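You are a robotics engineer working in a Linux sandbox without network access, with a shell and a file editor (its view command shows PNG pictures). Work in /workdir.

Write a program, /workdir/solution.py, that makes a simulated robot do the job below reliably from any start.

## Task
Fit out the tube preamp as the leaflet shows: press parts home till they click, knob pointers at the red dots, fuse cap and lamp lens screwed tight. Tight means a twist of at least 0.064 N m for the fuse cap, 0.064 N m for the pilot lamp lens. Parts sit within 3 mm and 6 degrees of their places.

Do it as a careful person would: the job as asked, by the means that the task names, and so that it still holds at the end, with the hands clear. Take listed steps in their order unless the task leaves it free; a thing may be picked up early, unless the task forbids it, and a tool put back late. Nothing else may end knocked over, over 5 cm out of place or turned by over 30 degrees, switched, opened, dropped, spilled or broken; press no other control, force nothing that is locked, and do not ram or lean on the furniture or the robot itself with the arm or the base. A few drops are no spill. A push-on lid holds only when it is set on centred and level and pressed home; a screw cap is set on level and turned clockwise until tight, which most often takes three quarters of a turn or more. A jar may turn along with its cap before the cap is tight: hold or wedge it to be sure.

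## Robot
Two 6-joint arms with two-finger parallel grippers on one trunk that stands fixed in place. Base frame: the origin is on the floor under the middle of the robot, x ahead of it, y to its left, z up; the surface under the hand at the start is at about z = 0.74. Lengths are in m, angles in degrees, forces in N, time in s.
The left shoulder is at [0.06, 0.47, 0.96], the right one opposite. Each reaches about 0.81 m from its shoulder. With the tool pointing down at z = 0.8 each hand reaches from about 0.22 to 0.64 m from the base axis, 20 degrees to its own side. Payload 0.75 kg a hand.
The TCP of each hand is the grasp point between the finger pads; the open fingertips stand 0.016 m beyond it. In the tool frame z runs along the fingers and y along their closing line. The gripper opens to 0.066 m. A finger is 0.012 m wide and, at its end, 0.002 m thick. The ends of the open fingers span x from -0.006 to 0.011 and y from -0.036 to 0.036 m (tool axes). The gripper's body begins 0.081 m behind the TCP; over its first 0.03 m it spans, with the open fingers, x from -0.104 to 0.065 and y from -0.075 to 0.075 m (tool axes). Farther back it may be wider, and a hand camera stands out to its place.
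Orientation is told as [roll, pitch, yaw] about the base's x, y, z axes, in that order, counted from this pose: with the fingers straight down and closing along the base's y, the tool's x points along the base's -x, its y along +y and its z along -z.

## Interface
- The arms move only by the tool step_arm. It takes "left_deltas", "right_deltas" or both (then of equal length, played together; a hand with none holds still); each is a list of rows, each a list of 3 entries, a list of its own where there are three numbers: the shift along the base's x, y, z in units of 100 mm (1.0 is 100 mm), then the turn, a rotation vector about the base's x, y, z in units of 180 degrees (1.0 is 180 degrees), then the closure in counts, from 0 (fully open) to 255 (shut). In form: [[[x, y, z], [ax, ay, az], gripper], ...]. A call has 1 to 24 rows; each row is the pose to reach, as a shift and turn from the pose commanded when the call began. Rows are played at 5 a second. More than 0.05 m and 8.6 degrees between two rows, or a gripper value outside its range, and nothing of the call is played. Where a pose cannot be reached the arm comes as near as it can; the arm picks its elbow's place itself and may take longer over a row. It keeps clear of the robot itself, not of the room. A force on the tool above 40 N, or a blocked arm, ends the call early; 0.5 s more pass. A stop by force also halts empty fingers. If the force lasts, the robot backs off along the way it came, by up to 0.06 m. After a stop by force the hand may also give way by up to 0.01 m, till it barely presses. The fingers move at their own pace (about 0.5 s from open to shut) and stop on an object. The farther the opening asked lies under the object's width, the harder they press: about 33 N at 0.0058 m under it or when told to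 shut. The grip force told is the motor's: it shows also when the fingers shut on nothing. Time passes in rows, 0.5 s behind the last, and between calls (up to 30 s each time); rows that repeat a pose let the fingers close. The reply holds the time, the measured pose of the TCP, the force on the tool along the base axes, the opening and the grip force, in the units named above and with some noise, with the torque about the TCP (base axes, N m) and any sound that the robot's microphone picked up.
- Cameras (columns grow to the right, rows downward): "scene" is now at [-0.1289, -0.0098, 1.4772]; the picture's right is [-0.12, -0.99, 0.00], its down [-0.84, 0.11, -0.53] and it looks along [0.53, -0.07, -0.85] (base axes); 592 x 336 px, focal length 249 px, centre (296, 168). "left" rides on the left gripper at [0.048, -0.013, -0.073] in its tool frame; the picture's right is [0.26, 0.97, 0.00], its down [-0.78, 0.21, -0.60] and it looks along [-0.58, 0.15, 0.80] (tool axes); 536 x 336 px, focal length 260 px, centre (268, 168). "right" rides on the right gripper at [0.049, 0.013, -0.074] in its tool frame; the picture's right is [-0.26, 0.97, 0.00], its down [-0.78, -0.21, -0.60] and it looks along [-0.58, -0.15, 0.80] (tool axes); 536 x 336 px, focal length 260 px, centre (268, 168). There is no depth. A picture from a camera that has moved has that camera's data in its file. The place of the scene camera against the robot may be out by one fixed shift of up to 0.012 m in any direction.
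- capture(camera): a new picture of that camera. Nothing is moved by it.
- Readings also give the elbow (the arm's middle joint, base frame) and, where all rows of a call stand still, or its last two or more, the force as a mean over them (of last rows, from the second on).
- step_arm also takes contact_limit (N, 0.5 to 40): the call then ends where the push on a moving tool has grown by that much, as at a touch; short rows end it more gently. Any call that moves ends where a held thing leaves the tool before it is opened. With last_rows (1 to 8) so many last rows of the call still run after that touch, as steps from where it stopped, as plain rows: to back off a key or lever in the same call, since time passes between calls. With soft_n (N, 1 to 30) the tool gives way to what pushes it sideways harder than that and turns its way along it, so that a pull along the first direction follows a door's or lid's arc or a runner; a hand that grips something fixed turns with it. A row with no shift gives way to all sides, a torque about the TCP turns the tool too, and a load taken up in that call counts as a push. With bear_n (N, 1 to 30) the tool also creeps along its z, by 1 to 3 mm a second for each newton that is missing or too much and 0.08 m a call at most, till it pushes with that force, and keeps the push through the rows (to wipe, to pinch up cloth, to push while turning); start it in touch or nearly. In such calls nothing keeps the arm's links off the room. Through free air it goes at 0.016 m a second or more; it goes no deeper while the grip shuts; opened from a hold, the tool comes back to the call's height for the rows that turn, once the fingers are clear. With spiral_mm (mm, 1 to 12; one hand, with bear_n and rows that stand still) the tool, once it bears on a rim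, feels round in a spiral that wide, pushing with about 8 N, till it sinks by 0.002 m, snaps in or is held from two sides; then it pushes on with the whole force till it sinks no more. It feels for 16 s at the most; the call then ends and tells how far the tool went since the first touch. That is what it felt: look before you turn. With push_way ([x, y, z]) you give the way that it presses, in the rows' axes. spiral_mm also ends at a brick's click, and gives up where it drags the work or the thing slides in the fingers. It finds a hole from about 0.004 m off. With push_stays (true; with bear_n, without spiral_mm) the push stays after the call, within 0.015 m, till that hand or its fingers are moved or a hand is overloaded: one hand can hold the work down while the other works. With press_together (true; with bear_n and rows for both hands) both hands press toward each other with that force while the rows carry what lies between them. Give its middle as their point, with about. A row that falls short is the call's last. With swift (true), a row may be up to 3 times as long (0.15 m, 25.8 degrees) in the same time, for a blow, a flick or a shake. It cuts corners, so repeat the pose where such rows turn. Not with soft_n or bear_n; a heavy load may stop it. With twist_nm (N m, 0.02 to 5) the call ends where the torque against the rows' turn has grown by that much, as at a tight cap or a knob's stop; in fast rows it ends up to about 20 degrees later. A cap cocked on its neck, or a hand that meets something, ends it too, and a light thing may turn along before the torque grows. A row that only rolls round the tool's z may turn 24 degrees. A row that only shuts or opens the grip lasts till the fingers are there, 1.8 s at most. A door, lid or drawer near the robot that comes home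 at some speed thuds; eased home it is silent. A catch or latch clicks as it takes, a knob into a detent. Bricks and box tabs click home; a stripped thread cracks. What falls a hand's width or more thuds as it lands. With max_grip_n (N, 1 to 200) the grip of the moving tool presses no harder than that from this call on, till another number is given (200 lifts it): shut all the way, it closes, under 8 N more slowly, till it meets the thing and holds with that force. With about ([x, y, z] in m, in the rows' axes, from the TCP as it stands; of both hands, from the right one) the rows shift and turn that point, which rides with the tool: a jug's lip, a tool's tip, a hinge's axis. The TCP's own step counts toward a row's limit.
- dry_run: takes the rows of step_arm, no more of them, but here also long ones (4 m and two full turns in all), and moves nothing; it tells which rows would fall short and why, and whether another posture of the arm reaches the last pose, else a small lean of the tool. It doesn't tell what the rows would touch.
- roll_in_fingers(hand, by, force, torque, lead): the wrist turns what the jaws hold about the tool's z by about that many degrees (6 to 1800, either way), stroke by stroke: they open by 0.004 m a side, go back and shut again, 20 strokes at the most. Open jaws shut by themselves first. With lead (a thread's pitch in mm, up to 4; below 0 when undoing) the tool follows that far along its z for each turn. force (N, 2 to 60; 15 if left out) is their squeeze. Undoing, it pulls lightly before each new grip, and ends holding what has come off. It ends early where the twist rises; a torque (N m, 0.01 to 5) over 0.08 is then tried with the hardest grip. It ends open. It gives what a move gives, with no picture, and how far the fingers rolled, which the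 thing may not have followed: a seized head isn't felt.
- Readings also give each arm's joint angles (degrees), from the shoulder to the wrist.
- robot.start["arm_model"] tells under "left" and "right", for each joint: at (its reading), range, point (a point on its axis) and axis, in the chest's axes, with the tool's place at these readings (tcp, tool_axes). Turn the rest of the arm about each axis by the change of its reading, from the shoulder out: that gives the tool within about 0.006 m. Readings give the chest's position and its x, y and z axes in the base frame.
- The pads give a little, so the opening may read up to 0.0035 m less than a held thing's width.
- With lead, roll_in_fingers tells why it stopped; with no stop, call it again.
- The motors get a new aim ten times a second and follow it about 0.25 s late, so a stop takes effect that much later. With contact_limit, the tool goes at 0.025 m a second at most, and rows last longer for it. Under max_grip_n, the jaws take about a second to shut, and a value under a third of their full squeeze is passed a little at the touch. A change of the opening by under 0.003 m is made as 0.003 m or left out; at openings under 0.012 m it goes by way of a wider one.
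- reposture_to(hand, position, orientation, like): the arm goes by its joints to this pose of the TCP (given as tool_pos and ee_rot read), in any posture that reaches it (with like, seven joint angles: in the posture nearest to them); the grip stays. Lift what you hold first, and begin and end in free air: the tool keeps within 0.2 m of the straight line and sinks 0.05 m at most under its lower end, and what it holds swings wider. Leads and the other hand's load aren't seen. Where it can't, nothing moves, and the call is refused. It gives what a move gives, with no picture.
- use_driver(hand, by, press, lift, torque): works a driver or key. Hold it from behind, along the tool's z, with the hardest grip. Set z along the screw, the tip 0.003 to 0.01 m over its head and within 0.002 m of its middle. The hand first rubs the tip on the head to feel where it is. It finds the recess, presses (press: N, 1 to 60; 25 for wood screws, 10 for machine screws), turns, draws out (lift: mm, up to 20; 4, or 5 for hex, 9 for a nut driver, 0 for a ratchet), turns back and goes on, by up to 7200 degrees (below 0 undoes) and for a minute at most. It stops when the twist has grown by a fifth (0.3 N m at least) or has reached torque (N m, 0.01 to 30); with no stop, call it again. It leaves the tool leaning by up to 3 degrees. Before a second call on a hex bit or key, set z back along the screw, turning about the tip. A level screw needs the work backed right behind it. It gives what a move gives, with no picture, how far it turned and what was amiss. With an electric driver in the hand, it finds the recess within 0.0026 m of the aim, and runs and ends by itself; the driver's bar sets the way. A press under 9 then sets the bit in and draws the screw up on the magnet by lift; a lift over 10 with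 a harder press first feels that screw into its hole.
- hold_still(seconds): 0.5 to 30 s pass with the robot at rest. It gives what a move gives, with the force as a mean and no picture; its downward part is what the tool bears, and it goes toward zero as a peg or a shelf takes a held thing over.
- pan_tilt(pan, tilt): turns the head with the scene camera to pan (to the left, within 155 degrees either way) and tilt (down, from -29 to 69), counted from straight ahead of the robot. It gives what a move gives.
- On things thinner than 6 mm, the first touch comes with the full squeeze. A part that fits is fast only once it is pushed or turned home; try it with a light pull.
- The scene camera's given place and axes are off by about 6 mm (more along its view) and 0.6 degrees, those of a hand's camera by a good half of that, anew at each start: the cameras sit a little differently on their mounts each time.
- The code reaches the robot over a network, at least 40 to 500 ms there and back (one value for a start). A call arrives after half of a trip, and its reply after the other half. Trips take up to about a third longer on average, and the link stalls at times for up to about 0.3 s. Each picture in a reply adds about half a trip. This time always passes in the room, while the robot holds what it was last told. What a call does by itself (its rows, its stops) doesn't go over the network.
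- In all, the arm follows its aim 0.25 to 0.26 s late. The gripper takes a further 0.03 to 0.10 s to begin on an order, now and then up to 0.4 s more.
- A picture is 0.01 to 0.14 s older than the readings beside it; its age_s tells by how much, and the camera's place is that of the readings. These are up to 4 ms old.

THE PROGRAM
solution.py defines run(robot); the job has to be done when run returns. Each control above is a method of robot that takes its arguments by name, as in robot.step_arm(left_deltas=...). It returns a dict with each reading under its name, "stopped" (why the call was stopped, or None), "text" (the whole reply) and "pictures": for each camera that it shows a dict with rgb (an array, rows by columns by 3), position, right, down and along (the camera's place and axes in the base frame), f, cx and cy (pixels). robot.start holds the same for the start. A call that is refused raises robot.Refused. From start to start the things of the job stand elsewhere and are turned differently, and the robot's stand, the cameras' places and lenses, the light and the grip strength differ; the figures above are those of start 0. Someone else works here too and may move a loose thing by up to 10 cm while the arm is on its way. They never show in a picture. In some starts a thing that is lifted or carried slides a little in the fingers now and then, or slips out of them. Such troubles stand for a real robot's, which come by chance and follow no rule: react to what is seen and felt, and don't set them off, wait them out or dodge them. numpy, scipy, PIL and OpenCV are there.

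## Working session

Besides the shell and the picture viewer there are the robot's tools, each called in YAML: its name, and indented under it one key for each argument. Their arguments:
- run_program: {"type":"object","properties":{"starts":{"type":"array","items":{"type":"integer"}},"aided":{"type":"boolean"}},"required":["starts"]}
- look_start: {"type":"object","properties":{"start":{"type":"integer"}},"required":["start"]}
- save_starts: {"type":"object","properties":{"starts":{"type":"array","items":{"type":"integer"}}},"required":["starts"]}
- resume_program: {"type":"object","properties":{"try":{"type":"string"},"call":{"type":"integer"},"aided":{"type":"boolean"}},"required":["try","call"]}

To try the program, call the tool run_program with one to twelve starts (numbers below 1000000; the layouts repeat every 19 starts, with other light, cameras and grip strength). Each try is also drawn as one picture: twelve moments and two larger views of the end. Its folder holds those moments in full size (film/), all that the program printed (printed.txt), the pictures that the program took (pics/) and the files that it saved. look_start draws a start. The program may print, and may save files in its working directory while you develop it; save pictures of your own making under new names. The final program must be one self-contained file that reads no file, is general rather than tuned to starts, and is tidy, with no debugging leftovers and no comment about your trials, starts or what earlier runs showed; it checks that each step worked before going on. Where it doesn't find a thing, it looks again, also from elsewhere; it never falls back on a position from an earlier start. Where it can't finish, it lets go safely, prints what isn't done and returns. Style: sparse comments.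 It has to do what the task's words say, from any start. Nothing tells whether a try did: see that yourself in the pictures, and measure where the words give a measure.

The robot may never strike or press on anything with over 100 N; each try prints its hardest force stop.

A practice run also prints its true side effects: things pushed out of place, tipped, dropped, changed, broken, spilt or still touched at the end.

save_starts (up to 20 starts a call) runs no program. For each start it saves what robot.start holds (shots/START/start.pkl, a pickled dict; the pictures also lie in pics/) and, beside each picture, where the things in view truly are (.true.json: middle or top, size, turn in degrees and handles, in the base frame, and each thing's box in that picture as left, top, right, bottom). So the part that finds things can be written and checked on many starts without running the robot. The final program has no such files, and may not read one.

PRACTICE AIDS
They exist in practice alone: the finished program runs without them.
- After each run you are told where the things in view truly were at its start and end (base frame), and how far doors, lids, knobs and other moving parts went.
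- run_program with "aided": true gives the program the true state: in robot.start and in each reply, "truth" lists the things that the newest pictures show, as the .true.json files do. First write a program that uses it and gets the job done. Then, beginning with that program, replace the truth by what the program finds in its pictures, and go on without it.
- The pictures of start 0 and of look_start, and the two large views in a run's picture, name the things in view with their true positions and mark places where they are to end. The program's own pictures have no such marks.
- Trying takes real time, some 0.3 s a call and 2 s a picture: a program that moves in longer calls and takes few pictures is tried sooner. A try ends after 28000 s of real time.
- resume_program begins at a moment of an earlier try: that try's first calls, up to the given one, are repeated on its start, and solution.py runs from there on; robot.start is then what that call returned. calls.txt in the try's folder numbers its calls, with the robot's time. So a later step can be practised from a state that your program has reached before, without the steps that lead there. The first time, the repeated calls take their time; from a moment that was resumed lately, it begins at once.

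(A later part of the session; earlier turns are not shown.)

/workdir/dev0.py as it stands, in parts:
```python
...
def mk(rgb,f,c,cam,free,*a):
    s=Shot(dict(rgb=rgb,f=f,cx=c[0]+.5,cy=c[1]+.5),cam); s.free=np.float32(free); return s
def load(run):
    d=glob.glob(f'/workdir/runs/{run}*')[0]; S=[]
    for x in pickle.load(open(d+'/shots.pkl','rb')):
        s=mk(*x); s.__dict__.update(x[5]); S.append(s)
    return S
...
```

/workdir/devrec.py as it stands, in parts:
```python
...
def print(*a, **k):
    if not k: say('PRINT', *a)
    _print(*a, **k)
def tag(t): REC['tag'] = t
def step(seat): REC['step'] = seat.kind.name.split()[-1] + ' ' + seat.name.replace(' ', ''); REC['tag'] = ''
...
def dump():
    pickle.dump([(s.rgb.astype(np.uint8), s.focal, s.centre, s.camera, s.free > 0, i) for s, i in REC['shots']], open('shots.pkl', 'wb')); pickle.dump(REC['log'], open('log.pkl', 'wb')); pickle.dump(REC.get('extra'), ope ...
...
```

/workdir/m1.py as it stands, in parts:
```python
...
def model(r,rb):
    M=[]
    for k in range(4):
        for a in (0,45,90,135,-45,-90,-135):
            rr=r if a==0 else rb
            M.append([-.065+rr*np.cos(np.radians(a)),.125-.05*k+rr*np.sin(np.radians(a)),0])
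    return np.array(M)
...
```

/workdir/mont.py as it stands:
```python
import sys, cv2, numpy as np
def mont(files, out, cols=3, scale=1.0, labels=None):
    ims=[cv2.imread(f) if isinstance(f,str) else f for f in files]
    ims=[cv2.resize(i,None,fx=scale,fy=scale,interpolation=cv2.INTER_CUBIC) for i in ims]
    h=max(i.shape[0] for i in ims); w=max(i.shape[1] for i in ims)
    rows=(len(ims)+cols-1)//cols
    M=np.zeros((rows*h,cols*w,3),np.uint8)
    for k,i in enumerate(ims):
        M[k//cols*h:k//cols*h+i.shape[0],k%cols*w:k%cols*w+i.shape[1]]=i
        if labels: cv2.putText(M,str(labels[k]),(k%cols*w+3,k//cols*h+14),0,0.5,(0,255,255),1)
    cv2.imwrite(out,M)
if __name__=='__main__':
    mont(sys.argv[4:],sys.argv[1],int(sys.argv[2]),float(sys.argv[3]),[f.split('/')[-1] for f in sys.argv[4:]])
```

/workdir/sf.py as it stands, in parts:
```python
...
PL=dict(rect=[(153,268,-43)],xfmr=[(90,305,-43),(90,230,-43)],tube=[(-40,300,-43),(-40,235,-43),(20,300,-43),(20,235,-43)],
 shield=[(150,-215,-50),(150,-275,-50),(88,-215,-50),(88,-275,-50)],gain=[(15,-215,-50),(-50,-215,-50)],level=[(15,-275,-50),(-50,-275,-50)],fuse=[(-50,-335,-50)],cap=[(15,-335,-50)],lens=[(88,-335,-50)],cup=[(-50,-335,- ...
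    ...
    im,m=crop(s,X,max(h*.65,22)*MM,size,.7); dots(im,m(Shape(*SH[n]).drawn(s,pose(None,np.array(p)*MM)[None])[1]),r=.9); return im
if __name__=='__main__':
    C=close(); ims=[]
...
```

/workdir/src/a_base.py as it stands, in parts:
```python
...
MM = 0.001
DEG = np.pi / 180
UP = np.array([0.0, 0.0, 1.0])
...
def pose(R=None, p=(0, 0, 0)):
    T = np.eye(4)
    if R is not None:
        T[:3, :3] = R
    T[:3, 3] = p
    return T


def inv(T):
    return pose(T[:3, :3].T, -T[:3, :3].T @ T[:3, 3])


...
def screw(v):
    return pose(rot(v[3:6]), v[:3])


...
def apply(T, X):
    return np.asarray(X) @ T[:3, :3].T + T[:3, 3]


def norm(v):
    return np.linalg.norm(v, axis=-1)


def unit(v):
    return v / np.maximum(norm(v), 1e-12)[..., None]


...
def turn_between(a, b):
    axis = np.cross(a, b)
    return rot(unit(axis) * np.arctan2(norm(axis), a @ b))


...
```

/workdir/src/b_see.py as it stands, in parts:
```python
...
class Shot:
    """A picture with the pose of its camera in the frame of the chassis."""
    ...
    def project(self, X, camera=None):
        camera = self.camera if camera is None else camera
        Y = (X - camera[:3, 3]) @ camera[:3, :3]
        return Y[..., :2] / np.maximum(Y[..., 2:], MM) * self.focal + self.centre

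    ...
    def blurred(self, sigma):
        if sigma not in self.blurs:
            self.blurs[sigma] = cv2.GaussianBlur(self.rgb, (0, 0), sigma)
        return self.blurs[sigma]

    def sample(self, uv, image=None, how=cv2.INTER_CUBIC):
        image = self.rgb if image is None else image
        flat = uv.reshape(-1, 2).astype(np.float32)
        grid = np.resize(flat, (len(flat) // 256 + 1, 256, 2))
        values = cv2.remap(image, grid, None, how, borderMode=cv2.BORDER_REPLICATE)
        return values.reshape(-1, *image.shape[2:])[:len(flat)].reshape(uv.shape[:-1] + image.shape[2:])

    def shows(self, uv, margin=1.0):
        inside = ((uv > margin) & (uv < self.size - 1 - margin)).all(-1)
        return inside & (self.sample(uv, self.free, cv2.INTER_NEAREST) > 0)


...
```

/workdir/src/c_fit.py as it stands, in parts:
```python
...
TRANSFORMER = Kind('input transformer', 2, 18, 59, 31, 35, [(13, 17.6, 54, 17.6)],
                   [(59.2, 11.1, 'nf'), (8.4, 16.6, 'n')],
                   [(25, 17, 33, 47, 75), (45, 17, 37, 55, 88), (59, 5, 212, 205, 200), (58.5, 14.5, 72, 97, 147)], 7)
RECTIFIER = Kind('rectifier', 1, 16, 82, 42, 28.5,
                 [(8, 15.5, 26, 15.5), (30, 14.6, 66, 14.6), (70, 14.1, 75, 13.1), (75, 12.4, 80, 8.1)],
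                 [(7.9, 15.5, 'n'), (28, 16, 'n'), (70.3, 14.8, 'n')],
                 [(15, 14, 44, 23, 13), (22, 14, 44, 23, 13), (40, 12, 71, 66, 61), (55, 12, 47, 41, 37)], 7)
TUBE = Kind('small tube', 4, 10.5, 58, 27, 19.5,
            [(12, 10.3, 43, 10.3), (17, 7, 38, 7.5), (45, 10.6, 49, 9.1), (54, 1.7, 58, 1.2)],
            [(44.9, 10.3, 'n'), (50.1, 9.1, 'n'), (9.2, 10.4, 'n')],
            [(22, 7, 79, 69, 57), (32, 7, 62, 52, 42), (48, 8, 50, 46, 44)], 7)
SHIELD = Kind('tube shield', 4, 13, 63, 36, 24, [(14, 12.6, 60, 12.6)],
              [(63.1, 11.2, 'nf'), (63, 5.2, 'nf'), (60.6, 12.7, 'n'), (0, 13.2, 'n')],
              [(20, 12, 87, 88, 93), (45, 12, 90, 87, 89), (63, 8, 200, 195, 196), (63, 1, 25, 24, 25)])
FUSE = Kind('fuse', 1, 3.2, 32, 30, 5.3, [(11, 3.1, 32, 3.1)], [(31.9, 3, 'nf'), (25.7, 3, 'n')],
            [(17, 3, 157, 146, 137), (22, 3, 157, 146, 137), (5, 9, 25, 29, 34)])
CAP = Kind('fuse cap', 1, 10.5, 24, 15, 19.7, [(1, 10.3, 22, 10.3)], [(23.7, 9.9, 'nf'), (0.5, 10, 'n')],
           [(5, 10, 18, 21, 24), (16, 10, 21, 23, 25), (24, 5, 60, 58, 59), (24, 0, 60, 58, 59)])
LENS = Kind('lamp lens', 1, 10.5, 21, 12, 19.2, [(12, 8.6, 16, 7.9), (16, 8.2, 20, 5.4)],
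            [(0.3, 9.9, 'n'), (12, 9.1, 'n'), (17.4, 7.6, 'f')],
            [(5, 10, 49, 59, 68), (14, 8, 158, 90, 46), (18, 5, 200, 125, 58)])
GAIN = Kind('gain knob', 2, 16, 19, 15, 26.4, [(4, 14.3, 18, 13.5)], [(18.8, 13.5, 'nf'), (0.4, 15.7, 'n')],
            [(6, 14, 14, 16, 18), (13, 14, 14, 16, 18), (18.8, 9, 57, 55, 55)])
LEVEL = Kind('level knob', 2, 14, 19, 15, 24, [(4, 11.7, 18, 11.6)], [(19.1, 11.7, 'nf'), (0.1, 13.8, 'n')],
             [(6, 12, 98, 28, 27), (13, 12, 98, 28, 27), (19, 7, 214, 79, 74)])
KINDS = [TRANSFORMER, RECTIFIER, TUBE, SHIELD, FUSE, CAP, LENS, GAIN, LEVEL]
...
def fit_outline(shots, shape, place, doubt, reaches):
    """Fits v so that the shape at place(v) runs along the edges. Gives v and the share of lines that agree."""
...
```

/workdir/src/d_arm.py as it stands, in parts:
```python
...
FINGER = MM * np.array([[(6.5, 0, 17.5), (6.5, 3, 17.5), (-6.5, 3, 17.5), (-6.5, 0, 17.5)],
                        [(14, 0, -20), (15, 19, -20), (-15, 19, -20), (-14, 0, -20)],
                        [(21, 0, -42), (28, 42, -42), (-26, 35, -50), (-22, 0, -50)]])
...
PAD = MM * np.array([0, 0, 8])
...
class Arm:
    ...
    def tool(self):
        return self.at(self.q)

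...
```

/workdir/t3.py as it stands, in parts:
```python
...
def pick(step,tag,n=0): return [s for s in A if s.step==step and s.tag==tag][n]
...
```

```bash
cd /workdir; cat >> dev0.py <<'E'
def load2(run,pick=lambda i:True):
    d=glob.glob(f'/workdir/runs/{run}*')[0]; S=[]
    P=sorted(glob.glob(d+'/pics/*.png'),key=lambda p:int(os.path.basename(p).split('_')[0]))[3:]
    P=[p for p in P if 'scene' not in p]
    f=open(d+'/meta.pkl','rb'); A=[]
    try:
        while 1:
            x=pickle.load(f); A+=x if isinstance(x,list) else [x]
    except Exception: pass
    for k,(x,p) in enumerate(zip(A,P)):
        x[5]['k']=k
        if pick(x[5]):
            s=mk(cv2.imread(p)[...,::-1],x[1],x[2],x[3],np.unpackbits(x[4]).reshape(336,-1)); s.__dict__.update(x[5]); S.append(s)
    return S
def remask(s):
    s.free[:]=1; mount=inv(s.tool)@s.model
    for side in (-1,1) if s.width>15*MM else ():
        c=(FINGER.reshape(-1,3)+[0,s.width/2,0])*[1,side,1]
        cv2.fillConvexPoly(s.free,cv2.convexHull(np.int32(s.project(c,mount))),0.)
def true_of(s,kind,T):
    W=s.__dict__.get('true',s.chassis); p=apply(T,UP*kind.height/2); best=None
    for t in s.truth or []:
        c=apply(inv(W),t['centre'])
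        if kind.name.split()[-1][:4] in t['name'].replace('rectifier tube','rectifier') and ('shield' in t['name'])==(kind is SHIELD) and norm(c-p)<.025 and (best is None or norm(c-p)<norm(best[0]-p)): best=(c,t['tilt'],t['yaw'])
    return best
E
cat > mkseq.py <<'E'
from sf import *
KN=dict(rect=RECTIFIER,xfmr=TRANSFORMER,tube=TUBE,shield=SHIELD,fuse=FUSE,cap=CAP,lens=LENS,knob=GAIN)
Q=[]
def pack(s): 
    d=dict(s.__dict__); d['rgb']=s.rgb.astype(np.uint8); d['free']=None; d['blurs']={}; return d
for r in ('010_start2','010_start5','011_start2','011_start5','009_start2','009_start5'):
    S=[s for s in load(r) if ':' in s.tag]
    for k,s in enumerate(S):
        n,t=s.tag.split(':')
        if t=='at':
            P=[p for m in ((n,) if n!='knob' else ('gain','level')) for p in [(m,q) for q in PL[m]]]
            m,p=min(P,key=lambda e:norm(np.array(e[1][:2])*MM-s.tool[:2,3])); kind=dict(KN,gain=GAIN,level=LEVEL)[m]
            L=[]; last=None
            for u in S[k+1:]:
                if u.tag.split(':')[1] in('after','pre','rolled'): break
                if u.tag!=last: L.append(pack(u))
                last=u.tag
            Q.append(dict(run=r,kind=kind.name,p=np.array(p)*MM,ref=pack(s),pre=pack(S[k-1]),later=L))
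S=load2('014_start2',lambda i:20<=i['k']<=95)
for k,s in enumerate(S[:-1]):
    if s.tag=='at' and S[k+1].tag=='high':
        m=dict(rectifier='rect',transformer='xfmr',tube='tube')[s.step.split()[0]]; p=min(PL[m],key=lambda q:norm(np.array(q[:2])*MM-s.tool[:2,3])); L=[]
        for u in S[k+1:]:
            if u.tag not in('high','hover','down'): break
            L.append(pack(u))
        j=k
        while S[j].tag!='pre': j-=1
        Q.append(dict(run='014',kind=KN[m].name,p=np.array(p)*MM,ref=pack(s),pre=pack(S[j]),later=L[:6]))
pickle.dump(Q,open('Q.pkl','wb')); print([(q['run'],q['kind'],len(q['later'])) for q in Q])
E
python3 mkseq.py; cat >> dev0.py <<'E'
def unpack(d):
    s=Shot.__new__(Shot); s.__dict__.update(d); s.rgb=np.float32(s.rgb); s.free=np.ones(s.rgb.shape[:2],np.float32); s.blurs={}; s.camera=s.model.copy(); remask(s); return s
KIND={k.name:k for k in KINDS}
E
```

```text
[('010_start2', 'rectifier', 6), ('010_start2', 'input transformer', 6), ('010_start2', 'small tube', 6), ('010_start2', 'tube shield', 6), ('010_start5', 'fuse', 6), ('010_start5', 'lamp lens', 6), ('010_start5', 'fuse cap', 6), ('010_start5', 'level knob', 6), ('011_start2', 'rectifier', 5), ('011_start2', 'input transformer', 5), ('011_start2', 'input transformer', 5), ('011_start2', 'small tube', 5), ('011_start2', 'small tube', 5), ('011_start2', 'small tube', 5), ('011_start5', 'level knob', 2), ('011_start5', 'gain knob', 5), ('011_start5', 'fuse', 5), ('011_start5', 'fuse cap', 6), ('011_start5', 'lamp lens', 6), ('009_start2', 'rectifier', 6), ('009_start2', 'input transformer', 6), ('009_start2', 'small tube', 6), ('009_start2', 'tube shield', 6), ('009_start5', 'level knob', 6), ('009_start5', 'fuse', 6), ('009_start5', 'fuse cap', 6), ('009_start5', 'lamp lens', 6), ('014',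 'rectifier', 6), ('014', 'input transformer', 6), ('014', 'input transformer', 3), ('014', 'small tube', 6), ('014', 'small tube', 6), ('014', 'small tube', 5), ('014', 'small tube', 6)]
```

```bash
cd /workdir; cat > im1.py <<'E'
from dev0 import *
import time
MODE=sys.argv[1] if len(sys.argv)>1 else 'C'
def features(shot,blur):
    key=('f',blur)
    if key not in shot.blurs:
        light=np.log(shot.blurred(0.7)+20)
        g=np.stack([cv2.Sobel(light,-1,*d,scale=1/8) for d in((1,0),(0,1))],-1)
        z=g[...,0]+1j*g[...,1]; z=np.take_along_axis(z,abs(z).argmax(2)[...,None],2)[...,0]
        m=abs(z); u=z/(m+1e-6); w=m/(m+0.04)*shot.free
        ch=dict(A=[u*w],B=[u*u*w],C=[u*w,u*u*w])[MODE]
        F=np.dstack([f(c) for c in ch for f in(np.real,np.imag)]).astype(np.float32)
        shot.blurs[key]=cv2.GaussianBlur(F,(0,0),blur)
    return shot.blurs[key]
def surface(kind,step):
    c=np.r_[np.reshape(kind.shape.walls,(-1,2)),[r[:2] for r in kind.shape.rims]].astype(np.float32)+[0,1.0]
    c=np.r_[c,[[c[:,0].min(),0],[c[:,0].max()+1,0]]].astype(np.float32)
    hull=cv2.convexHull(c)[:,0]*MM; P=[];N=[]
    for a,b in zip(hull,np.roll(hull,-1,0)):
        n=unit(b-a)[::-1]*[1,-1]
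        for z,r in np.linspace(a,b,int(norm(b-a)/step)+1,endpoint=False):
            w=np.exp(2j*np.pi*np.arange(int(2*np.pi*r/step))/max(1,int(2*np.pi*r/step)))
            P.append(np.c_[r*w.real,r*w.imag,0*w.real+z]); N.append(np.c_[n[1]*w.real,n[1]*w.imag,0*w.real+n[0]])
    return np.concatenate(P),np.concatenate(N)
class Imprint:
    def __init__(self,shot,kind,T):
        P,N=surface(kind,0.4*MM); P=P[((apply(inv(T),shot.camera[:3,3])-P)*N).sum(1)>0]
        uv=shot.project(apply(T,P)); ok=shot.shows(uv); P,uv=P[ok],uv[ok]; self.L={}
        for blur,cell in((2.5,4),(0.8,2)):
            k=np.unique(np.round(uv/cell)@[1,1000],return_index=True)[1]
            f=shot.sample(uv[k],features(shot,blur),cv2.INTER_LINEAR); k,f=k[np.argsort(-norm(f))[:len(k)//2+50]],f[np.argsort(-norm(f))[:len(k)//2+50]]
            self.L[blur]=(P[k],f)
    def scores(self,shot,poses,blur):
        P,f=self.L[blur]; out=[]
        for k in range(0,len(poses),200):
            T=poses[k:k+200]; uv=shot.project(P@T[:,:3,:3].transpose(0,2,1)+T[:,None,:3,3])
            g=shot.sample(uv,features(shot,blur),cv2.INTER_LINEAR); w=shot.shows(uv)
            out.append((w*(g*f).sum(2)).sum(1)/np.sqrt((w*(f*f).sum(1)).sum(1)*(w*(g*g).sum(2)).sum(1)+1e-3))
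        return np.concatenate(out)
U=np.repeat([MM,DEG],3)
def screws(V):
    T=np.tile(np.eye(4),(len(V),1,1)); T[:,:3,:3]=Rotation.from_rotvec(V[:,3:]).as_matrix(); T[:,:3,3]=V[:,:3]; return T
def track(imp,shot,pad,held):
    los=unit(apply(inv(pad),shot.camera[:3,3])*[1,0,1]); across=np.cross([0,1,0],los)
    B=np.array([np.r_[across*MM,0,0,0],np.r_[los*3*MM,0,0,0],[0,0,0,0,3*DEG,0],[0,.7*MM,0,0,0,0],[0,0,0,1*DEG,0,0]])
    def sc(C,blur): V=C@B; return imp.scores(shot,pad@screws(V)@held,blur)-PEN*norm(V/U/[1,.5,1,.5,1.5,1])
    C=np.mgrid[-12:13,-3:4,-6:7,0:1,0:1].reshape(5,-1).T*1.; c=C[sc(C,2.5).argmax()]
    steps=np.r_[np.mgrid[-1:2,-1:2,-1:2,0:1,0:1].reshape(5,-1).T,np.eye(5)[3:],-np.eye(5)[3:]]
    for h in(.6,.3,.3,.15,.08):
        for _ in range(6):
            s=sc(c+h*steps,.8); c=c+h*steps[s.argmax()]
            if s.argmax()==13: break
    return c@B,s.max()
PEN=0.002
if __name__=='__main__':
  for q in pickle.load(open('Q.pkl','rb')):
    kind=KIND[q['kind']]; r=unpack(q['ref']); T=pose(None,q['p'])
    sh,share=fit_outline([r],kind.shape,lambda v:pose(None,v)@T,[2*MM,2*MM,.7*MM],(6,4,3,2)); T=pose(None,sh)@T
    imp=Imprint(r,kind,T); held=inv(r.tool)@T; a=held[:3,2]; held[:3,:3]=turn_between(a,unit(a*[1,0,1]))@held[:3,:3]; held[1,3]=0; held=pose(None,-PAD)@held
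    o='%s %-5s'%(q['run'][:3],kind.name.split()[-1][:5])
    for d in q['later']:
        s=unpack(d); pad=s.tool@pose(None,PAD); t0=time.time(); v,sc=track(imp,s,pad,held); v=v/U; tr=true_of(s,kind,pad@screw(v*U)@held)
        o+=' |%s %.2f %4.1f %4.1f %4.1f %4.1f'%(d['tag'].split(':')[-1][:2],sc,v[0],v[1],v[2],v[4])
    print(o,flush=True)
  print(time.time()-t0)
E
python3 im1.py C
```

```text
010 recti |sh 0.85  0.0  0.0  0.0  0.2 |li 0.73 -0.1  0.0 -0.1 -0.2 |hi 0.62 -0.0 -0.1 -0.3 -0.5 |ho 0.60 -0.3 -0.1 -0.1 -0.7 |do 0.60 -0.1 -0.1 -0.1 -0.2 |pu 0.60 -0.3  0.0 -0.2 -1.0
010 trans |sh 0.89 -0.0  0.0 -0.3 -0.2 |li 0.79 -0.1 -0.1 -0.1 -1.3 |hi 0.68 -0.1  0.1 -0.1 -1.3 |ho 0.66  0.4  0.1 -0.3 -0.7 |do 0.68  0.8  0.1 -0.6 -0.5 |pu 0.69  0.8  0.1 -0.6 -0.5
010 tube  |sh 0.80  0.3  0.2 -0.4 -0.0 |li 0.55  0.1  0.2 -0.2  0.0 |hi 0.45  0.0  0.2  0.3  0.9 |ho 0.48  0.2  0.3  0.6  1.8 |do 0.52  0.1  0.3  0.3  1.1 |pu 0.41 -6.5  0.1 -8.6  1.9
010 shiel |sh 0.77  0.6 -0.2 -1.5  0.5 |li 0.58 -0.6 -1.2 -0.6 -0.2 |hi 0.40 -1.5 -0.6 -1.1 -11.7 |ho 0.56 -0.9 -0.8 -0.2 -0.4 |do 0.58  2.0  0.4 -2.8  0.2 |pu 0.42 -13.3  0.4  0.6  3.3
010 fuse  |sh 0.69 -2.6 -0.7  1.9  1.1 |li 0.66 -1.4 -0.4  0.5  4.8 |hi 0.47 -1.2 -0.4  0.4 -1.3 |ho 0.50 -0.9 -0.3  0.1  3.5 |do 0.61 -2.1 -0.8  1.4 -6.3 |pu 0.61 -1.5 -0.7  0.4 -7.0
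010 lens  |sh 0.83  0.6  0.2 -1.8  1.2 |li 0.59  0.4  0.4 -3.6 -5.8 |hi 0.69 -0.1  0.2 -1.1 -0.2 |ho 0.58  2.1  0.4 -4.3  3.3 |do 0.58  1.0  0.3 -2.8  0.6 |pu 0.61  2.3  0.4 -4.5  4.0
010 cap   |sh 0.89  0.2  0.0 -0.9  0.3 |li 0.87  0.1  0.0 -1.0  0.1 |hi 0.72  0.0 -0.1 -1.0 -0.5 |ho 0.76 -0.2 -0.2 -0.6 -0.5 |do 0.71 -0.8 -0.2  0.1 -0.5 |pu 0.70 -0.8 -0.2  0.1 -0.3
010 knob  |sh 0.19  7.9  0.4 15.4 -9.7 |li 0.31  0.9  1.0 25.7 18.7 |hi 0.19 -0.5 -0.8  7.0  0.9 |ho 0.25 11.2 -0.6  2.3 -7.0 |do 0.23 13.1 -1.7 -5.3 -11.1 |pu 0.25 10.9  0.8 -0.3 -8.3
011 recti |sh 0.81 -0.8  0.0 -0.7 -0.2 |li 0.73 -1.1 -0.1 -0.9 -1.7 |hi 0.60 -1.2 -0.1 -0.9 -1.9 |ho 0.57 -1.1 -0.1 -0.9 -1.8 |do 0.56 -1.5 -0.1 -1.3  1.9
011 trans |sh 0.90  0.0  0.1 -0.5 -0.2 |li 0.81 -0.3  0.1 -0.2 -1.3 |hi 0.67 -0.2  0.1 -0.4 -1.3 |ho 0.66  0.1  0.0 -0.5 -1.1 |do 0.63 -0.5 -0.1 -1.9  8.6
011 trans |sh 0.84  0.2  0.1 -0.1  0.0 |li 0.83 -0.1 -0.2 -0.0 -0.5 |hi 0.76  0.2 -0.2 -0.1  0.0 |ho 0.76  1.0  0.0 -0.5  0.9 |do 0.73  0.0  0.1 -1.9  4.1
011 tube  |sh 0.82 -0.0  0.2 -0.5  0.0 |li 0.50 -0.3  0.2 -0.2  0.0 |hi 0.43 -0.3  0.2  0.6  2.3 |ho 0.45  0.0  0.2 -0.5  1.4 |do 0.49  0.1  0.2 -0.5  2.5
011 tube  |sh 0.85 -0.2  0.2 -0.7 -0.1 |li 0.57 -0.2  0.1 -0.9 -0.7 |hi 0.54  0.1  0.0 -1.5 -1.0 |ho 0.55  0.1  0.0 -0.8  0.0 |do 0.59 -0.3  0.1 -1.3  0.9
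011 tube  |sh 0.83  0.3  0.1  0.4  0.2 |li 0.63 -0.0  0.3  1.0  0.5 |hi 0.48  0.5  0.5  0.3  0.5 |ho 0.48  0.6  0.5  1.1  1.7 |do 0.52  0.8  0.4  0.6  3.9
011 knob  |sh 0.42  1.3 -0.4 -0.7  2.5 |li 0.19 -9.6 -1.4  1.2  0.6
011 knob  |sh 0.83  1.0 -0.1 -1.1  0.9 |li 0.77  1.0  0.0 -1.0  1.0 |hi 0.74  0.9  0.0 -0.3  1.4 |ho 0.76  0.9 -0.2 -0.3  2.1 |do 0.69  3.8  0.9 -7.3  9.2
011 fuse  |sh 0.73 -1.0 -0.7  2.8  1.3 |li 0.51 -0.0 -0.4  1.0  6.3 |hi 0.34 -1.2 -0.7  3.8 13.4 |ho 0.51 -0.4 -0.5  2.6  7.3 |do 0.58 -0.8 -0.7  3.2  4.8
011 cap   |sh 0.83 -0.0 -0.1 -0.9 -0.5 |li 0.79 -0.1 -0.1 -0.9 -0.5 |hi 0.66 -1.0 -0.3  0.5 10.4 |ho 0.60 -0.8 -0.2  0.1 11.0 |do 0.53  1.3  0.2 -3.2 13.8 |pu 0.67  0.4 -0.1 -1.6  0.5
011 lens  |sh 0.65  0.7  0.0 -3.5 -3.0 |li 0.45  1.6 -0.2 -5.1 -0.4 |hi 0.40 -0.0  0.0 -2.9 -1.1 |ho 0.36  2.8  0.2 -6.1  1.9 |do 0.43  2.5  0.1 -6.6  0.6 |pu 0.48  2.5  0.0 -6.3  0.9
009 recti |sh 0.81  0.8  0.0  0.8  0.5 |li 0.70  0.7  0.0  0.4 -0.5 |sh 0.05 11.0 -0.2  3.3  3.0 |ho 0.58  0.4  0.0  0.8 -0.5 |do 0.56  1.1 -0.1  0.9  1.2 |pu 0.58  0.6  0.0  0.4  0.8
009 trans |sh 0.87  0.3 -0.1 -0.1 -0.2 |li 0.80  0.0  0.0  0.3  0.0 |sh 0.13 -8.4  1.3 -5.5 10.2 |ho 0.68  0.4  0.0 -0.0  0.2 |do 0.67  0.7  0.0 -0.4  0.5 |pu 0.48  1.4 -0.0 -11.5 -19.6
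009 tube  |sh 0.81  0.1  0.1 -1.4 -0.5 |li 0.61 -0.2  0.3 -0.9  0.0 |sh 0.14 -8.4  1.2  4.1  2.5 |ho 0.53  0.2  0.1 -0.8  0.2 |do 0.49 -0.1  0.1 -0.3  0.0 |pu 0.56 -0.1  0.0 -1.4 -3.0
009 shiel |sh 0.81 -5.2 -0.4 -4.1 -0.9 |li 0.70 -4.6 -0.1 -5.2 -2.2 |sh 0.10  3.9  0.5 -4.5  6.5 |ho 0.63 -3.9 -0.1 -5.6 -2.0 |do 0.47 -5.7 -0.8 -7.7  3.2 |pu 0.54 -5.4 -0.4 -7.3 -12.3
009 knob  |sh 0.68 -0.2 -0.1 -1.1  0.5 |li 0.60 -0.6  0.3 -0.6  0.0 |sh 0.22 -22.7  1.8 16.1 -26.3 |ho 0.63 -0.3  0.2 -1.5 -0.7 |do 0.64 -0.4  0.1 -1.3 -0.9 |pu 0.67 -0.7  0.4 -2.5 -1.1
009 fuse  |sh 0.61  1.6 -0.3  2.7  0.2 |li 0.53  2.9 -0.1  1.2  3.3 |sh 0.26 -3.4 -0.6 -15.3 -10.6 |ho 0.48  3.6  0.0 -0.4  4.5 |do 0.45  3.9  0.0 -0.9 10.5 |pu 0.62  3.9 -0.1 -1.0 -2.2
009 cap   |sh 0.84  0.0 -0.3  0.0  0.0 |li 0.81 -0.3 -0.4  0.6  0.5 |sh 0.23 -11.6 -0.8 -1.9 -11.2 |ho 0.71 -0.3 -0.4  0.3 -0.7 |do 0.71 -0.1 -0.4 -0.0 -0.1 |pu 0.71 -0.1 -0.4 -0.0 -0.7
009 lens  |sh 0.21  4.0  0.3 -14.3 -27.7 |li 0.20  3.1  0.1 -13.8 -23.8 |sh 0.35 -10.7 -0.1 11.5 -11.4 |ho 0.20  6.7 -0.4 -0.0 -2.6 |do 0.16  1.6  0.4  7.8 -8.9 |pu 0.14  1.6  0.0  8.1 -8.0
014 recti |hi 0.59  0.6 -0.4  3.2 -1.6 |ho 0.56  0.5 -0.4  3.2 -0.8 |ho 0.57  0.5 -0.3  3.2 -1.1 |do 0.59  1.0 -0.4  2.2  2.8 |hi 0.59  0.1 -0.4  1.9 -0.9 |ho 0.58 -0.2 -0.3  1.5 -2.1
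014 trans |hi 0.65 -0.3  0.0 -0.4 -0.5 |ho 0.64  0.9 -0.1 -1.1  0.5 |do 0.65  0.8 -0.2 -4.6  8.6 |hi 0.61 -1.0 -0.1 -3.5  7.4 |ho 0.57  0.9 -0.3 -4.7  8.8 |do 0.53 -0.9 -0.2 -4.8  9.6
014 trans |hi 0.60 -0.3 -0.1 -0.1 -0.5 |ho 0.61  0.8 -0.3 -0.6  0.7 |do 0.55  0.3 -0.0 -1.7 -0.2
014 tube  |hi 0.42  1.2 -0.4 -2.5 -0.1 |ho 0.41  0.9  0.0 -1.9  0.0 |ho 0.26  9.4  0.7 -1.9  5.8 |ho 0.12 -1.2 -0.2  1.7 -9.0 |ho 0.06 -8.7  0.1 -0.9 10.1 |ho 0.23  6.8  0.1  9.1 -20.2
014 tube  |hi 0.45  0.1  0.0 -0.7  0.8 |ho 0.48  0.2  0.0 -0.9  0.5 |ho 0.43  0.1  0.1 -0.5  1.0 |ho 0.24 11.8  0.0 -1.3  7.8 |ho 0.16  2.7 -0.7  1.5 -6.9 |ho 0.08 -6.6 -0.2 -0.6 12.5
014 tube  |hi 0.27  6.7  0.4 -3.1  2.5 |ho 0.23  1.3  0.4 -0.2  1.4 |ho 0.14 -4.7 -0.8  4.8 -3.7 |ho 0.07 -13.0  0.0  4.3 13.0 |ho 0.21  9.0  0.7  6.1 -10.7
014 tube  |hi 0.41  0.1  0.0 -1.0 -0.1 |ho 0.42  0.3  0.0 -0.4  0.9 |ho 0.40 -0.2  0.0  0.9  1.8 |ho 0.43  0.0  0.2  1.0  3.2 |ho 0.46 -0.3  0.0 -0.2  0.0 |ho 0.25  7.1  0.1 -3.4  1.1
0.22481751441955566
```

```bash
cd /workdir; cat > t2.py <<'E'
from dev0 import *
L=pickle.load(open('runs/014_start2/log.pkl','rb'))
for e in L:
    if 95<e['t']<135 or 200<e['t']<226 or 274<e['t']<296:
        print('%4.0f %-8s n%2d'%(e['t'],e['tag'].split(':')[1],len(e['aims'])),'tool',e['tool'][:3,3]/MM,'moved',(e['q']-e['q0'])[:3]/DEG,'aim-q',(e['aims'][-1]-e['q'])/DEG,'drag',e['drag'].astype(int)[:3],'trim',e['trim'][1:3]/DEG)
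E
python3 t2.py | cut -c1-200
```

```text
  99          n10 tool [-154.77 -340.81  185.28] moved [  6.96 -41.82  43.73] aim-q [ 0.15 -1.32  0.29 -0.06 -0.74 -0.16] drag [ 1 -1  1] trim [-0.9  -0.83]
 103 pre      n16 tool [148.05 271.34  46.43] moved [-22.57  54.73 -53.74] aim-q [-0.2  -0.28 -0.37  0.46  0.13 -0.34] drag [-1  1  1] trim [-0.82 -0.49]
 105 at       n 5 tool [147.98 271.94  13.78] moved [-0.19  3.04  0.67] aim-q [-0.09 -0.43 -0.45  0.23 -0.27 -0.02] drag [-1  1  1] trim [-0.98 -0.65]
 106 at       n 1 tool [149.87 271.97   9.44] moved [-0.02  0.56 -0.1 ] aim-q [ 0.23 -0.4  -0.29  0.15 -0.41  0.1 ] drag [1 1 1] trim [-1.13 -0.76]
 106 at       n 1 tool [150.19 270.74   7.58] moved [0.17 0.17 0.06] aim-q [ 0.13 -0.42 -0.26 -0.04 -0.31  0.42] drag [1 1 1] trim [-1.17 -0.71]
 107 at       n 1 tool [150.81 270.79   7.06] moved [-0.    0.02  0.14] aim-q [-0.15 -0.35 -0.34  0.14 -0.03  0.36] drag [-1  1  1] trim [-1.2  -0.67]
 108 at       n 1 tool [150.07 271.84   5.66] moved [-0.04  0.13 -0.12] aim-q [-0.13 -0.38 -1.    0.23  0.19 -0.08] drag [-1  1 -1] trim [-1.17 -0.7 ]
 110 at       n 4 tool [149.93 271.79  23.77] moved [-0.   -1.58 -0.62] aim-q [-0.13 -2.22 -0.89  0.08  0.16  0.17] drag [-1 -1 -1] trim [-1.18 -0.65]
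 111 at       n 2 tool [152.66 270.33  20.39] moved [ 0.    0.64 -0.32] aim-q [ 0.16 -0.34 -0.92  0.08 -0.17 -0.05] drag [ 1  1 -1] trim [-1.32 -0.57]
 112 at       n 2 tool [151.71 270.99  11.57] moved [0.04 0.74 0.16] aim-q [ 0.15 -0.51 -0.18  0.02 -0.1   0.14] drag [1 1 1] trim [-1.21 -0.55]
 113 at       n 1 tool [151.43 270.5    9.77] moved [0.05 0.15 0.07] aim-q [ 0.11 -0.44 -0.2   0.43 -0.17  0.04] drag [1 1 1] trim [-1.27 -0.56]
 113 at       n 1 tool [151.13 270.19   7.38] moved [ 0.04  0.26 -0.07] aim-q [-0.17 -0.5  -0.09  0.66 -0.34 -0.27] drag [-1  1  1] trim [-1.26 -0.56]
 114 at       n 1 tool [150.65 270.09   6.01] moved [-0.02  0.11  0.06] aim-q [-0.2  -0.51 -0.07  0.69 -0.58 -0.47] drag [-1  1  1] trim [-1.28 -0.51]
 115 at       n 1 tool [151.61 271.33   4.54] moved [-0.18  0.22 -0.04] aim-q [-0.06 -0.67  0.01  0.33 -0.59 -0.  ] drag [-1  1  1] trim [-1.3  -0.47]
 116 at       n 1 tool [151.91 271.34   4.51] moved [ 0.02  0.01 -0.02] aim-q [ 0.23 -0.76  0.1   0.05 -0.61  0.41] drag [1 1 1] trim [-1.4  -0.41]
 116 at       n 1 tool [152.12 270.99   4.37] moved [ 0.06 -0.07  0.22] aim-q [ 0.23 -0.66 -0.04 -0.01 -0.31  0.54] drag [1 1 1] trim [-1.4  -0.33]
 118 at       n 3 tool [152.52 271.01   3.55] moved [ 0.   0.1 -0. ] aim-q [ 0.23 -0.76 -0.04 -0.06 -0.1   0.25] drag [1 1 1] trim [-1.4  -0.38]
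 120 lift     n 6 tool [152.43 270.27  19.92] moved [ 0.05 -1.03 -1.51] aim-q [ 0.16 -3.02  0.31  0.38 -0.9  -0.02] drag [ 1 -1 -1] trim [-1.4  -0.38]
 123 high     n14 tool [ 58.   -19.34  77.65] moved [ 30.91   4.42 -19.83] aim-q [ 0.16 -0.85 -0.26  0.04 -0.44  0.22] drag [ 1  1 -1] trim [-1.52 -0.03]
 125 hover    n 2 tool [ 55.8  -17.11  57.82] moved [ 0.   -2.18  8.78] aim-q [-0.16 -1.94  0.19  0.32 -0.35 -0.47] drag [-1  1  1] trim [-1.52 -0.03]
 125 hover    n 1 tool [ 57.28 -16.79  56.49] moved [-0.14 -0.09  0.65] aim-q [-0.08 -1.19  0.34  0.14 -0.61 -0.01] drag [-1  1  1] trim [-1.52 -0.13]
 126 hover    n 1 tool [ 57.28 -16.78  56.38] moved [ 0.01 -0.01  0.05] aim-q [ 0.17 -1.13  0.39 -0.19 -0.71  0.49] drag [1 1 1] trim [-1.52 -0.07]
 127 hover    n 1 tool [ 57.97 -16.36  56.12] moved [0.   0.02 0.03] aim-q [ 0.19 -1.13  0.43  0.04 -0.69 -0.05] drag [1 1 1] trim [-1.52 -0.03]
 128 hover    n 1 tool [ 57.33 -17.34  55.73] moved [ 0.07 -0.02  0.16] aim-q [ 0.14 -1.09  0.29  0.24 -0.49 -0.19] drag [1 1 1] trim [-1.52 -0.03]
 129 hover    n 3 tool [ 56.52 -17.09  63.95] moved [ 0.05 -0.45 -0.87] aim-q [ 0.13 -2.73 -0.63  0.03  0.09  0.2 ] drag [ 1 -1 -1] trim [-1.52 -0.06]
 130 hover    n 2 tool [ 58.12 -18.14  62.76] moved [ 0.17  2.94 -6.37] aim-q [ 0.1  -0.5  -1.01  0.15  0.27  0.01] drag [ 1  1 -1] trim [-1.52 -0.18]
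 131 hover    n 1 tool [ 58.78 -19.    62.52] moved [-0.03  0.57 -1.11] aim-q [-0.17 -0.91 -0.11  0.38 -0.35 -0.21] drag [-1  1 -1] trim [-1.39 -0.45]
 132 hover    n 1 tool [ 58.8  -18.01  60.59] moved [-0.16 -0.07  0.49] aim-q [-0.04 -0.96  0.61 -0.03 -0.81  0.13] drag [-1  1  1] trim [-1.52 -0.03]
 200 press    n 4 tool [ 53.25 -13.66  92.54] moved [-0.01 -0.21  0.25] aim-q [0.03 3.44 1.87 0.06 0.9  0.3 ] drag [1 1 1] trim [-1.52 -0.58]
 202 press    n 4 tool [ 52.68 -14.31  93.07] moved [ 0.15 -0.19  0.31] aim-q [-0.14  4.45  2.42  0.33  2.56 -0.06] drag [1 1 1] trim [-1.52 -0.58]
 203 press    n 3 tool [ 55.14 -17.2  105.17] moved [ 0.    0.01 -1.95] aim-q [ 0.01 -1.53  1.37 -0.13 -0.87  0.18] drag [0 0 0] trim [-1.52 -0.58]
 204 press    n 4 tool [ 57.2  -19.71 143.94] moved [ 0.01  0.93 -8.74] aim-q [ 0.01 -1.14  2.97 -0.09 -1.94  0.1 ] drag [ 0  1 -1] trim [-1.52 -0.58]
 209 pre      n15 tool [ 89.49 304.98  43.06] moved [-30.67 -17.5   50.45] aim-q [-0.09 -0.31 -0.59 -0.18  0.31  0.2 ] drag [-1  1  1] trim [-1.52 -0.58]
 211 at       n 6 tool [ 88.64 306.65   9.85] moved [0.02 3.04 1.3 ] aim-q [-0.12 -0.1  -0.72  0.35  0.38 -0.51] drag [-1  1  1] trim [-1.28 -0.82]
 212 at       n 2 tool [ 90.85 305.56   5.3 ] moved [-0.03  0.82 -0.52] aim-q [-0.11 -0.18 -0.96  0.18  0.17 -0.06] drag [-1  1 -1] trim [-1.05 -0.93]
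 213 at       n 2 tool [ 88.51 306.2   -0.73] moved [0.   0.51 0.17] aim-q [-0.11 -0.34 -0.09  0.37 -0.19 -0.19] drag [-1  1  1] trim [-1.01 -0.72]
 214 at       n 1 tool [ 88.02 306.34  -2.34] moved [0.01 0.07 0.21] aim-q [-0.12 -0.29 -0.12  0.54 -0.28 -0.87] drag [-1  1  1] trim [-1.09 -0.57]
 214 at       n 1 tool [ 88.34 305.14  -4.01] moved [-0.01  0.13  0.23] aim-q [-0.11 -0.28 -0.28  0.03  0.09  0.03] drag [-1  1  1] trim [-1.09 -0.53]
 215 at       n 1 tool [ 88.15 305.91  -4.76] moved [-0.02  0.3  -0.58] aim-q [-0.09 -0.5  -0.53 -0.07 -0.25  0.09] drag [-1  1 -1] trim [-1.08 -0.61]
 217 at       n 3 tool [ 89.25 306.14  -5.09] moved [-0.    0.18 -0.27] aim-q [-0.09 -0.68 -0.26  0.11 -0.25  0.13] drag [-1  1 -1] trim [-1.21 -0.33]
 219 lift     n 6 tool [ 89.48 307.    12.28] moved [-0.05 -1.69 -0.59] aim-q [-0.07 -2.35 -0.61  0.09  0.11 -0.03] drag [-1 -1 -1] trim [-1.21 -0.33]
 222 high     n14 tool [59.56 51.01 67.56] moved [ 26.29  14.09 -38.18] aim-q [ 0.15 -0.36 -1.53 -0.22  0.43  0.09] drag [ 1  1 -1] trim [-1.41 -0.27]
 224 hover    n 2 tool [58.13 52.06 59.99] moved [0.06 0.33 0.69] aim-q [ 0.17 -0.36 -0.81 -0.17  0.22  0.15] drag [1 1 1] trim [-1.26 -0.8 ]
 224 hover    n 1 tool [57.54 52.52 55.69] moved [0.02 0.03 0.75] aim-q [ 0.17 -0.13 -1.11 -0.13  0.31  0.03] drag [1 1 1] trim [-1.2  -0.93]
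 225 hover    n 1 tool [58.49 51.66 51.19] moved [ 0.03  0.66 -0.41] aim-q [ 0.15 -0.5  -1.13 -0.08  0.11 -0.19] drag [ 1  1 -1] trim [-1.04 -0.93]
 226 hover    n 1 tool [58.27 51.54 48.63] moved [ 0.02  0.44 -0.43] aim-q [ 0.12 -0.96  0.51  0.19 -0.67  0.17] drag [1 1 1] trim [-1.2  -0.82]
 277 pre      n13 tool [ 91.   230.75  45.08] moved [-18.49   1.25   5.33] aim-q [-0.02 -0.29 -0.21  0.06 -0.19 -0.1 ] drag [-1  1  1] trim [-1.49 -0.56]
 279 at       n 6 tool [ 88.58 232.17   5.34] moved [-0.04  3.19  1.7 ] aim-q [ 0.08 -0.5  -0.56  0.13 -0.2  -0.05] drag [-1  1  1] trim [-1.25 -0.58]
 280 at       n 1 tool [ 91.86 230.39   5.56] moved [ 0.04  0.21 -0.34] aim-q [ 0.28 -0.31 -1.02  0.08 -0.02  0.2 ] drag [ 1  1 -1] trim [-1.28 -0.8 ]
 281 at       n 2 tool [ 89.76 229.74   0.96] moved [0.17 0.18 0.53] aim-q [ 0.15 -0.13 -0.61  0.23  0.22 -0.16] drag [1 1 1] trim [-1.18 -0.7 ]
 282 at       n 1 tool [ 89.67 229.56  -1.53] moved [-0.06  0.55 -0.61] aim-q [-0.08 -0.36 -0.86  0.07  0.06 -0.  ] drag [-1  1 -1] trim [-1.03 -0.87]
 282 at       n 1 tool [ 89.95 231.14  -4.71] moved [-0.04  0.12  0.42] aim-q [-0.05 -0.43 -0.24  0.11 -0.1  -0.08] drag [-1  1  1] trim [-1.11 -0.64]
 283 at       n 1 tool [ 86.26 231.17  -7.78] moved [ 0.02 -0.03  0.62] aim-q [-0.07 -0.42 -0.84  0.25  0.22 -0.09] drag [-1  1  1] trim [-1.18 -0.63]
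 284 at       n 1 tool [ 91.52 229.77  -2.8 ] moved [-0.04 -0.02 -0.84] aim-q [-0.04 -0.37 -1.04 -0.1   0.    0.27] drag [-1  1 -1] trim [-1.18 -0.93]
 285 at       n 1 tool [ 90.07 230.3   -4.15] moved [ 0.02  0.16 -0.11] aim-q [ 0.19 -0.5  -0.01 -0.04  0.01  0.21] drag [1 1 1] trim [-1.18 -0.77]
 286 at       n 3 tool [ 89.76 230.2   -4.45] moved [ 0.04  0.03 -0.02] aim-q [ 0.15 -0.53  0.01  0.03 -0.06  0.14] drag [1 1 1] trim [-1.25 -0.54]
 288 lift     n 6 tool [ 88.02 230.52  10.02] moved [ 0.   -1.15 -0.76] aim-q [ 0.18 -2.61 -0.88 -0.12 -0.    0.43] drag [ 1 -1 -1] trim [-1.25 -0.54]
 291 high     n 9 tool [ 60.25 115.77  71.97] moved [ 11.93   1.45 -14.87] aim-q [ 0.13 -0.8  -0.47 -0.11 -0.29  0.5 ] drag [ 1  1 -1] trim [-1.52 -0.52]
 292 hover    n 3 tool [ 59.22 116.8   58.22] moved [0.07 1.07 0.49] aim-q [ 0.16 -0.99 -0.   -0.12 -0.64  0.37] drag [1 1 1] trim [-1.52 -0.26]
 293 hover    n 1 tool [ 60.06 115.86  57.57] moved [ 0.04 -0.03  0.23] aim-q [ 0.12 -0.75  0.24 -0.13 -0.83 -0.08] drag [1 1 1] trim [-1.52 -0.33]
 294 hover    n 1 tool [ 59.88 115.91  52.74] moved [0.04 0.14 0.67] aim-q [-0.16 -0.74 -0.   -0.01 -0.48 -0.32] drag [-1  1  1] trim [-1.52 -0.22]
 294 hover    n 1 tool [ 59.9  116.15  49.14] moved [-0.02  0.14  0.42] aim-q [-0.19 -0.73 -0.19  0.35 -0.31 -0.52] drag [-1  1  1] trim [-1.52 -0.32]
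```

```bash
cd /workdir; cat > im2.py <<'E'
import im1
from im1 import *
im1.PEN=float(sys.argv[2]); TWO=int(sys.argv[3])
E={}
for q in pickle.load(open('Q.pkl','rb')):
    if q['run']=='014': continue
    kind=KIND[q['kind']]; r=unpack(q['ref']); T=pose(None,q['p'])
    sh,share=fit_outline([r],kind.shape,lambda v:pose(None,v)@T,[2*MM,2*MM,1.5*MM],(6,4,3,2)); T=pose(None,sh)@T
    imp=Imprint(r,kind,T); s=unpack(q['later'][0]); held=inv(s.tool)@T; a=held[:3,2]; held[:3,:3]=turn_between(a,unit(a*[1,0,1]))@held[:3,:3]; held[1,3]=0; held=pose(None,-PAD)@held
    o='%s %-5s %.2f %s'%(q['run'][:3],kind.name.split()[-1][:5],share,(sh/MM).round(1))
    for d in q['later']:
        t=d['tag'].split(':')[-1][:3]
        if t in('sho','lif'): continue
        s=unpack(d); pad=s.tool@pose(None,PAD); v,sc=track(imp,s,pad,held); T=pad@screw(v)@held; tr=true_of(s,kind,T)
        o+=' |%s %.2f %4.1f %4.1f %5.1f'%(t[:2],sc,*(v/U)[[0,2,4]])
        if tr: o+=' t%d/%d'%(np.arccos(T[2,2])/DEG+.5,tr[1])
        if t=='shu' and TWO: imp=Imprint(s,kind,T); held=screw(v)@held
    print(o,flush=True)
E
python3 im2.py C 0.006 1
```

```text
010 recti 0.66 [0.4 0.1 0.3] |sh 0.85 -0.8  0.3  -0.2 t0/0 |hi 0.70 -0.1 -0.1  -0.5 t1/1 |ho 0.70 -0.2  0.1  -0.5 t0/0 |do 0.69  0.0  0.0   0.0 t1/1 |pu 0.68 -0.4  0.1  -0.7 t2/1
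010 trans 0.89 [0.2 0.1 1.9] |sh 0.89 -0.0  0.2  -0.2 t0/0 |hi 0.73 -0.1 -0.0  -1.3 t2/2 |ho 0.71  0.2 -0.1  -0.9 t2/2 |do 0.71  0.5 -0.3  -0.7 t2/2 |pu 0.71  0.7 -0.4  -0.5 t2/2
010 tube  0.76 [0.5 0.3 0.9] |sh 0.79  0.2 -0.9   0.2 t1/1 |hi 0.54  0.0  0.0   0.2 t0/1 |ho 0.59  0.1 -0.2   0.2 t1/1 |do 0.60 -0.0 -0.3  -0.2 t0/1 |pu 0.33 -7.6 -5.8   4.9 t6/0
010 shiel 0.68 [-1.8 -0.4  0.6] |sh 0.76  1.2 -0.9   0.5 t1/1 |hi 0.61 -4.1  2.7  -3.0 t3/1 |ho 0.61 -1.2  0.7  -1.2 t1/1 |do 0.64  1.1 -0.9   0.1 t1/1 |pu 0.38 -11.6 -0.3 -12.4 t11/4
010 fuse  0.81 [-0.1  0.4 -0.2] |sh 0.67  0.0  1.0   0.4 t0/0 |hi 0.76  0.3  0.1   0.0 t1/4 |ho 0.75  0.3  0.2   0.0 t1/4 |do 0.83 -0.1  0.2  -6.0 t6/4 |pu 0.83 -0.1  0.2  -6.2 t6/4
010 lens  0.74 [-0.6 -0.1  0.3] |sh 0.83  0.4 -1.1   0.4 |hi 0.79 -0.3  0.1  -0.7 |ho 0.72 -0.2 -0.1  -0.7 |do 0.74 -0.0 -0.3  -0.5 |pu 0.73  0.1 -0.2   0.5
010 cap   0.81 [-1.1  0.1  0.5] |sh 0.88 -1.0 -1.5   0.3 |hi 0.66 -0.3  0.4  -0.4 |ho 0.70 -0.2  0.1  -0.7 |do 0.65 -0.4  0.3  -0.7 |pu 0.63 -0.7  0.4  -0.7
010 knob  0.00 [-0.3 -0.6 -0.2] |sh 0.17 10.6  6.2  -9.5 |hi 0.45 -0.2  0.1   0.2 |ho 0.52 -0.2 -0.1   0.1 |do 0.46 -0.2 -0.1   0.2 |pu 0.40  0.2  0.4  -0.7
011 recti 0.60 [0.3 0.3 0.7] |sh 0.81 -0.1  0.2   0.0 t0/0 |hi 0.68 -0.3 -0.2  -1.6 t2/1 |ho 0.65 -0.3 -0.1  -1.3 t1/1 |do 0.63 -0.5 -0.5   2.2 t0/0
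011 trans 0.89 [0.2 0.3 1.6] |sh 0.90  0.2 -0.1   0.0 t0/0 |hi 0.71 -0.1 -0.1  -1.3 t1/1 |ho 0.70  0.0  0.0  -1.1 t1/1 |do 0.64 -0.4 -1.5   8.6 t7/7
011 trans 0.76 [ 0.4 -0.1  1.7] |sh 0.84 -0.6  0.2   0.0 t0/0 |hi 0.81  0.1  0.0   0.0 t0/0 |ho 0.79  0.5 -0.3   0.5 t1/0 |do 0.72 -0.4 -1.6   3.9 t1/0
011 tube  0.79 [0.6 0.1 1. ] |sh 0.82 -0.2 -0.4   0.0 t0/0 |hi 0.53 -0.0  0.2   1.1 t1/2 |ho 0.51  0.1  0.0   1.1 t1/1 |do 0.56  0.1  0.1   2.2 t1/1
011 tube  0.79 [ 0.6 -0.1  0.9] |sh 0.85  0.5  0.0   0.0 t0/0 |hi 0.64 -0.1 -0.0  -0.2 t0/0 |ho 0.67  0.0  0.0   0.0 t0/1 |do 0.67 -0.3 -0.4   0.9 t0/0
011 tube  0.82 [ 0.7 -0.1  0.5] |sh 0.82 -0.8  0.1   0.5 t1/0 |hi 0.55 -0.3  0.1  -0.2 t0/0 |ho 0.56  0.1  0.1   0.2 t1/0 |do 0.57  0.3  0.1   3.0 t3/2
011 knob  0.05 [ 0.8 -0.2  0.1] |sh 0.42  0.5 -0.3   0.9
011 knob  0.63 [-0.7 -0.6  0.7] |sh 0.83  0.9 -0.8   1.0 t1/1 |hi 0.86 -0.1  0.5   0.5 t2/1 |ho 0.89  0.0  0.3   0.5 t2/1 |do 0.76  2.8 -5.5   8.3 t7/6
011 fuse  0.81 [ 0.  -0.  -0.3] |sh 0.71 -0.2  1.1   0.6 t1/0 |hi 0.60 -0.1 -0.1   3.2 t4/0 |ho 0.69  0.0  0.1   3.7 t5/0 |do 0.80  0.2  0.1   1.2 t2/1
011 cap   0.81 [-1.3 -0.5  0.8] |sh 0.83  0.5 -0.8  -0.5 |hi 0.73 -0.3  0.6  -0.8 |ho 0.71 -0.3  0.4  -1.2 |do 0.59  0.8 -0.9   1.5 |pu 0.52  0.5 -0.6   0.7
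011 lens  0.74 [-0.6 -0.6  0.3] |sh 0.64  1.2 -2.2  -1.3 |hi 0.58 -0.3 -0.1  -0.2 |ho 0.57 -0.2 -0.1   0.0 |do 0.60  1.2 -1.7   3.5 |pu 0.50  0.9 -1.6   1.0
009 recti 0.63 [ 0.3 -0.1  0.3] |sh 0.81 -0.9 -0.6   0.2 t0/0 |ho 0.71 -0.3  0.1  -0.7 t0/0 |do 0.68 -0.0  0.3   0.3 t0/0 |pu 0.69 -0.3 -0.2   0.5 t1/0
009 trans 0.89 [0.1 0.4 1.7] |sh 0.87 -0.9 -0.6  -0.5 t0/0 |ho 0.76  0.0  0.0   0.0 t0/0 |do 0.75  0.1  0.0   0.2 t1/1 |pu 0.41  0.9 -11.5 -19.3 t18/19
009 tube  0.67 [0.6 0.3 1. ] |sh 0.81  0.2 -0.2   0.0 t0/0 |ho 0.58  0.1  0.1  -0.2 t0/0 |do 0.56  0.1  0.1  -0.5 t1/1 |pu 0.59  0.1 -0.5  -2.2 t3/3
009 shiel 0.72 [-1.  -0.8  0.7] |sh 0.82  1.5 -0.9   0.0 t1/1 |ho 0.70 -1.6  0.9  -2.5 t3/2 |do 0.46 -0.3 -1.6  -5.8 t11/12 |pu 0.54 -2.3 -0.3  -6.2 t5/13
009 knob  0.84 [-1.   0.1  0.1] |sh 0.67 -1.0 -1.0   0.1 |ho 0.81 -0.0 -0.3   0.0 t0/1 |do 0.82 -0.0 -0.3   0.0 t1/1 |pu 0.80 -0.6 -0.9  -0.5 t0/0
009 fuse  0.81 [-0.4  0.2 -0.5] |sh 0.58 -0.1  1.6   0.0 t3/0 |ho 0.71  0.0  0.0   1.8 t3/1 |do 0.79  0.0  0.0  -0.1 t3/3 |pu 0.57  0.2 -0.4   0.5 t3/11
009 cap   0.81 [-1.2 -0.2  0.2] |sh 0.83 -1.1 -0.7   0.5 |ho 0.76 -0.2  0.1  -1.0 |do 0.75 -0.2  0.1  -1.0 |pu 0.75 -0.1 -0.1  -1.2
009 lens  0.00 [0.1 0.7 0.4] |sh 0.11 -0.9 -4.2 -12.6 |ho 0.90 -0.2  0.2  -0.2 |do 0.85 -0.1 -0.1  -0.9 |pu 0.84 -0.1 -0.1  -0.9
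```

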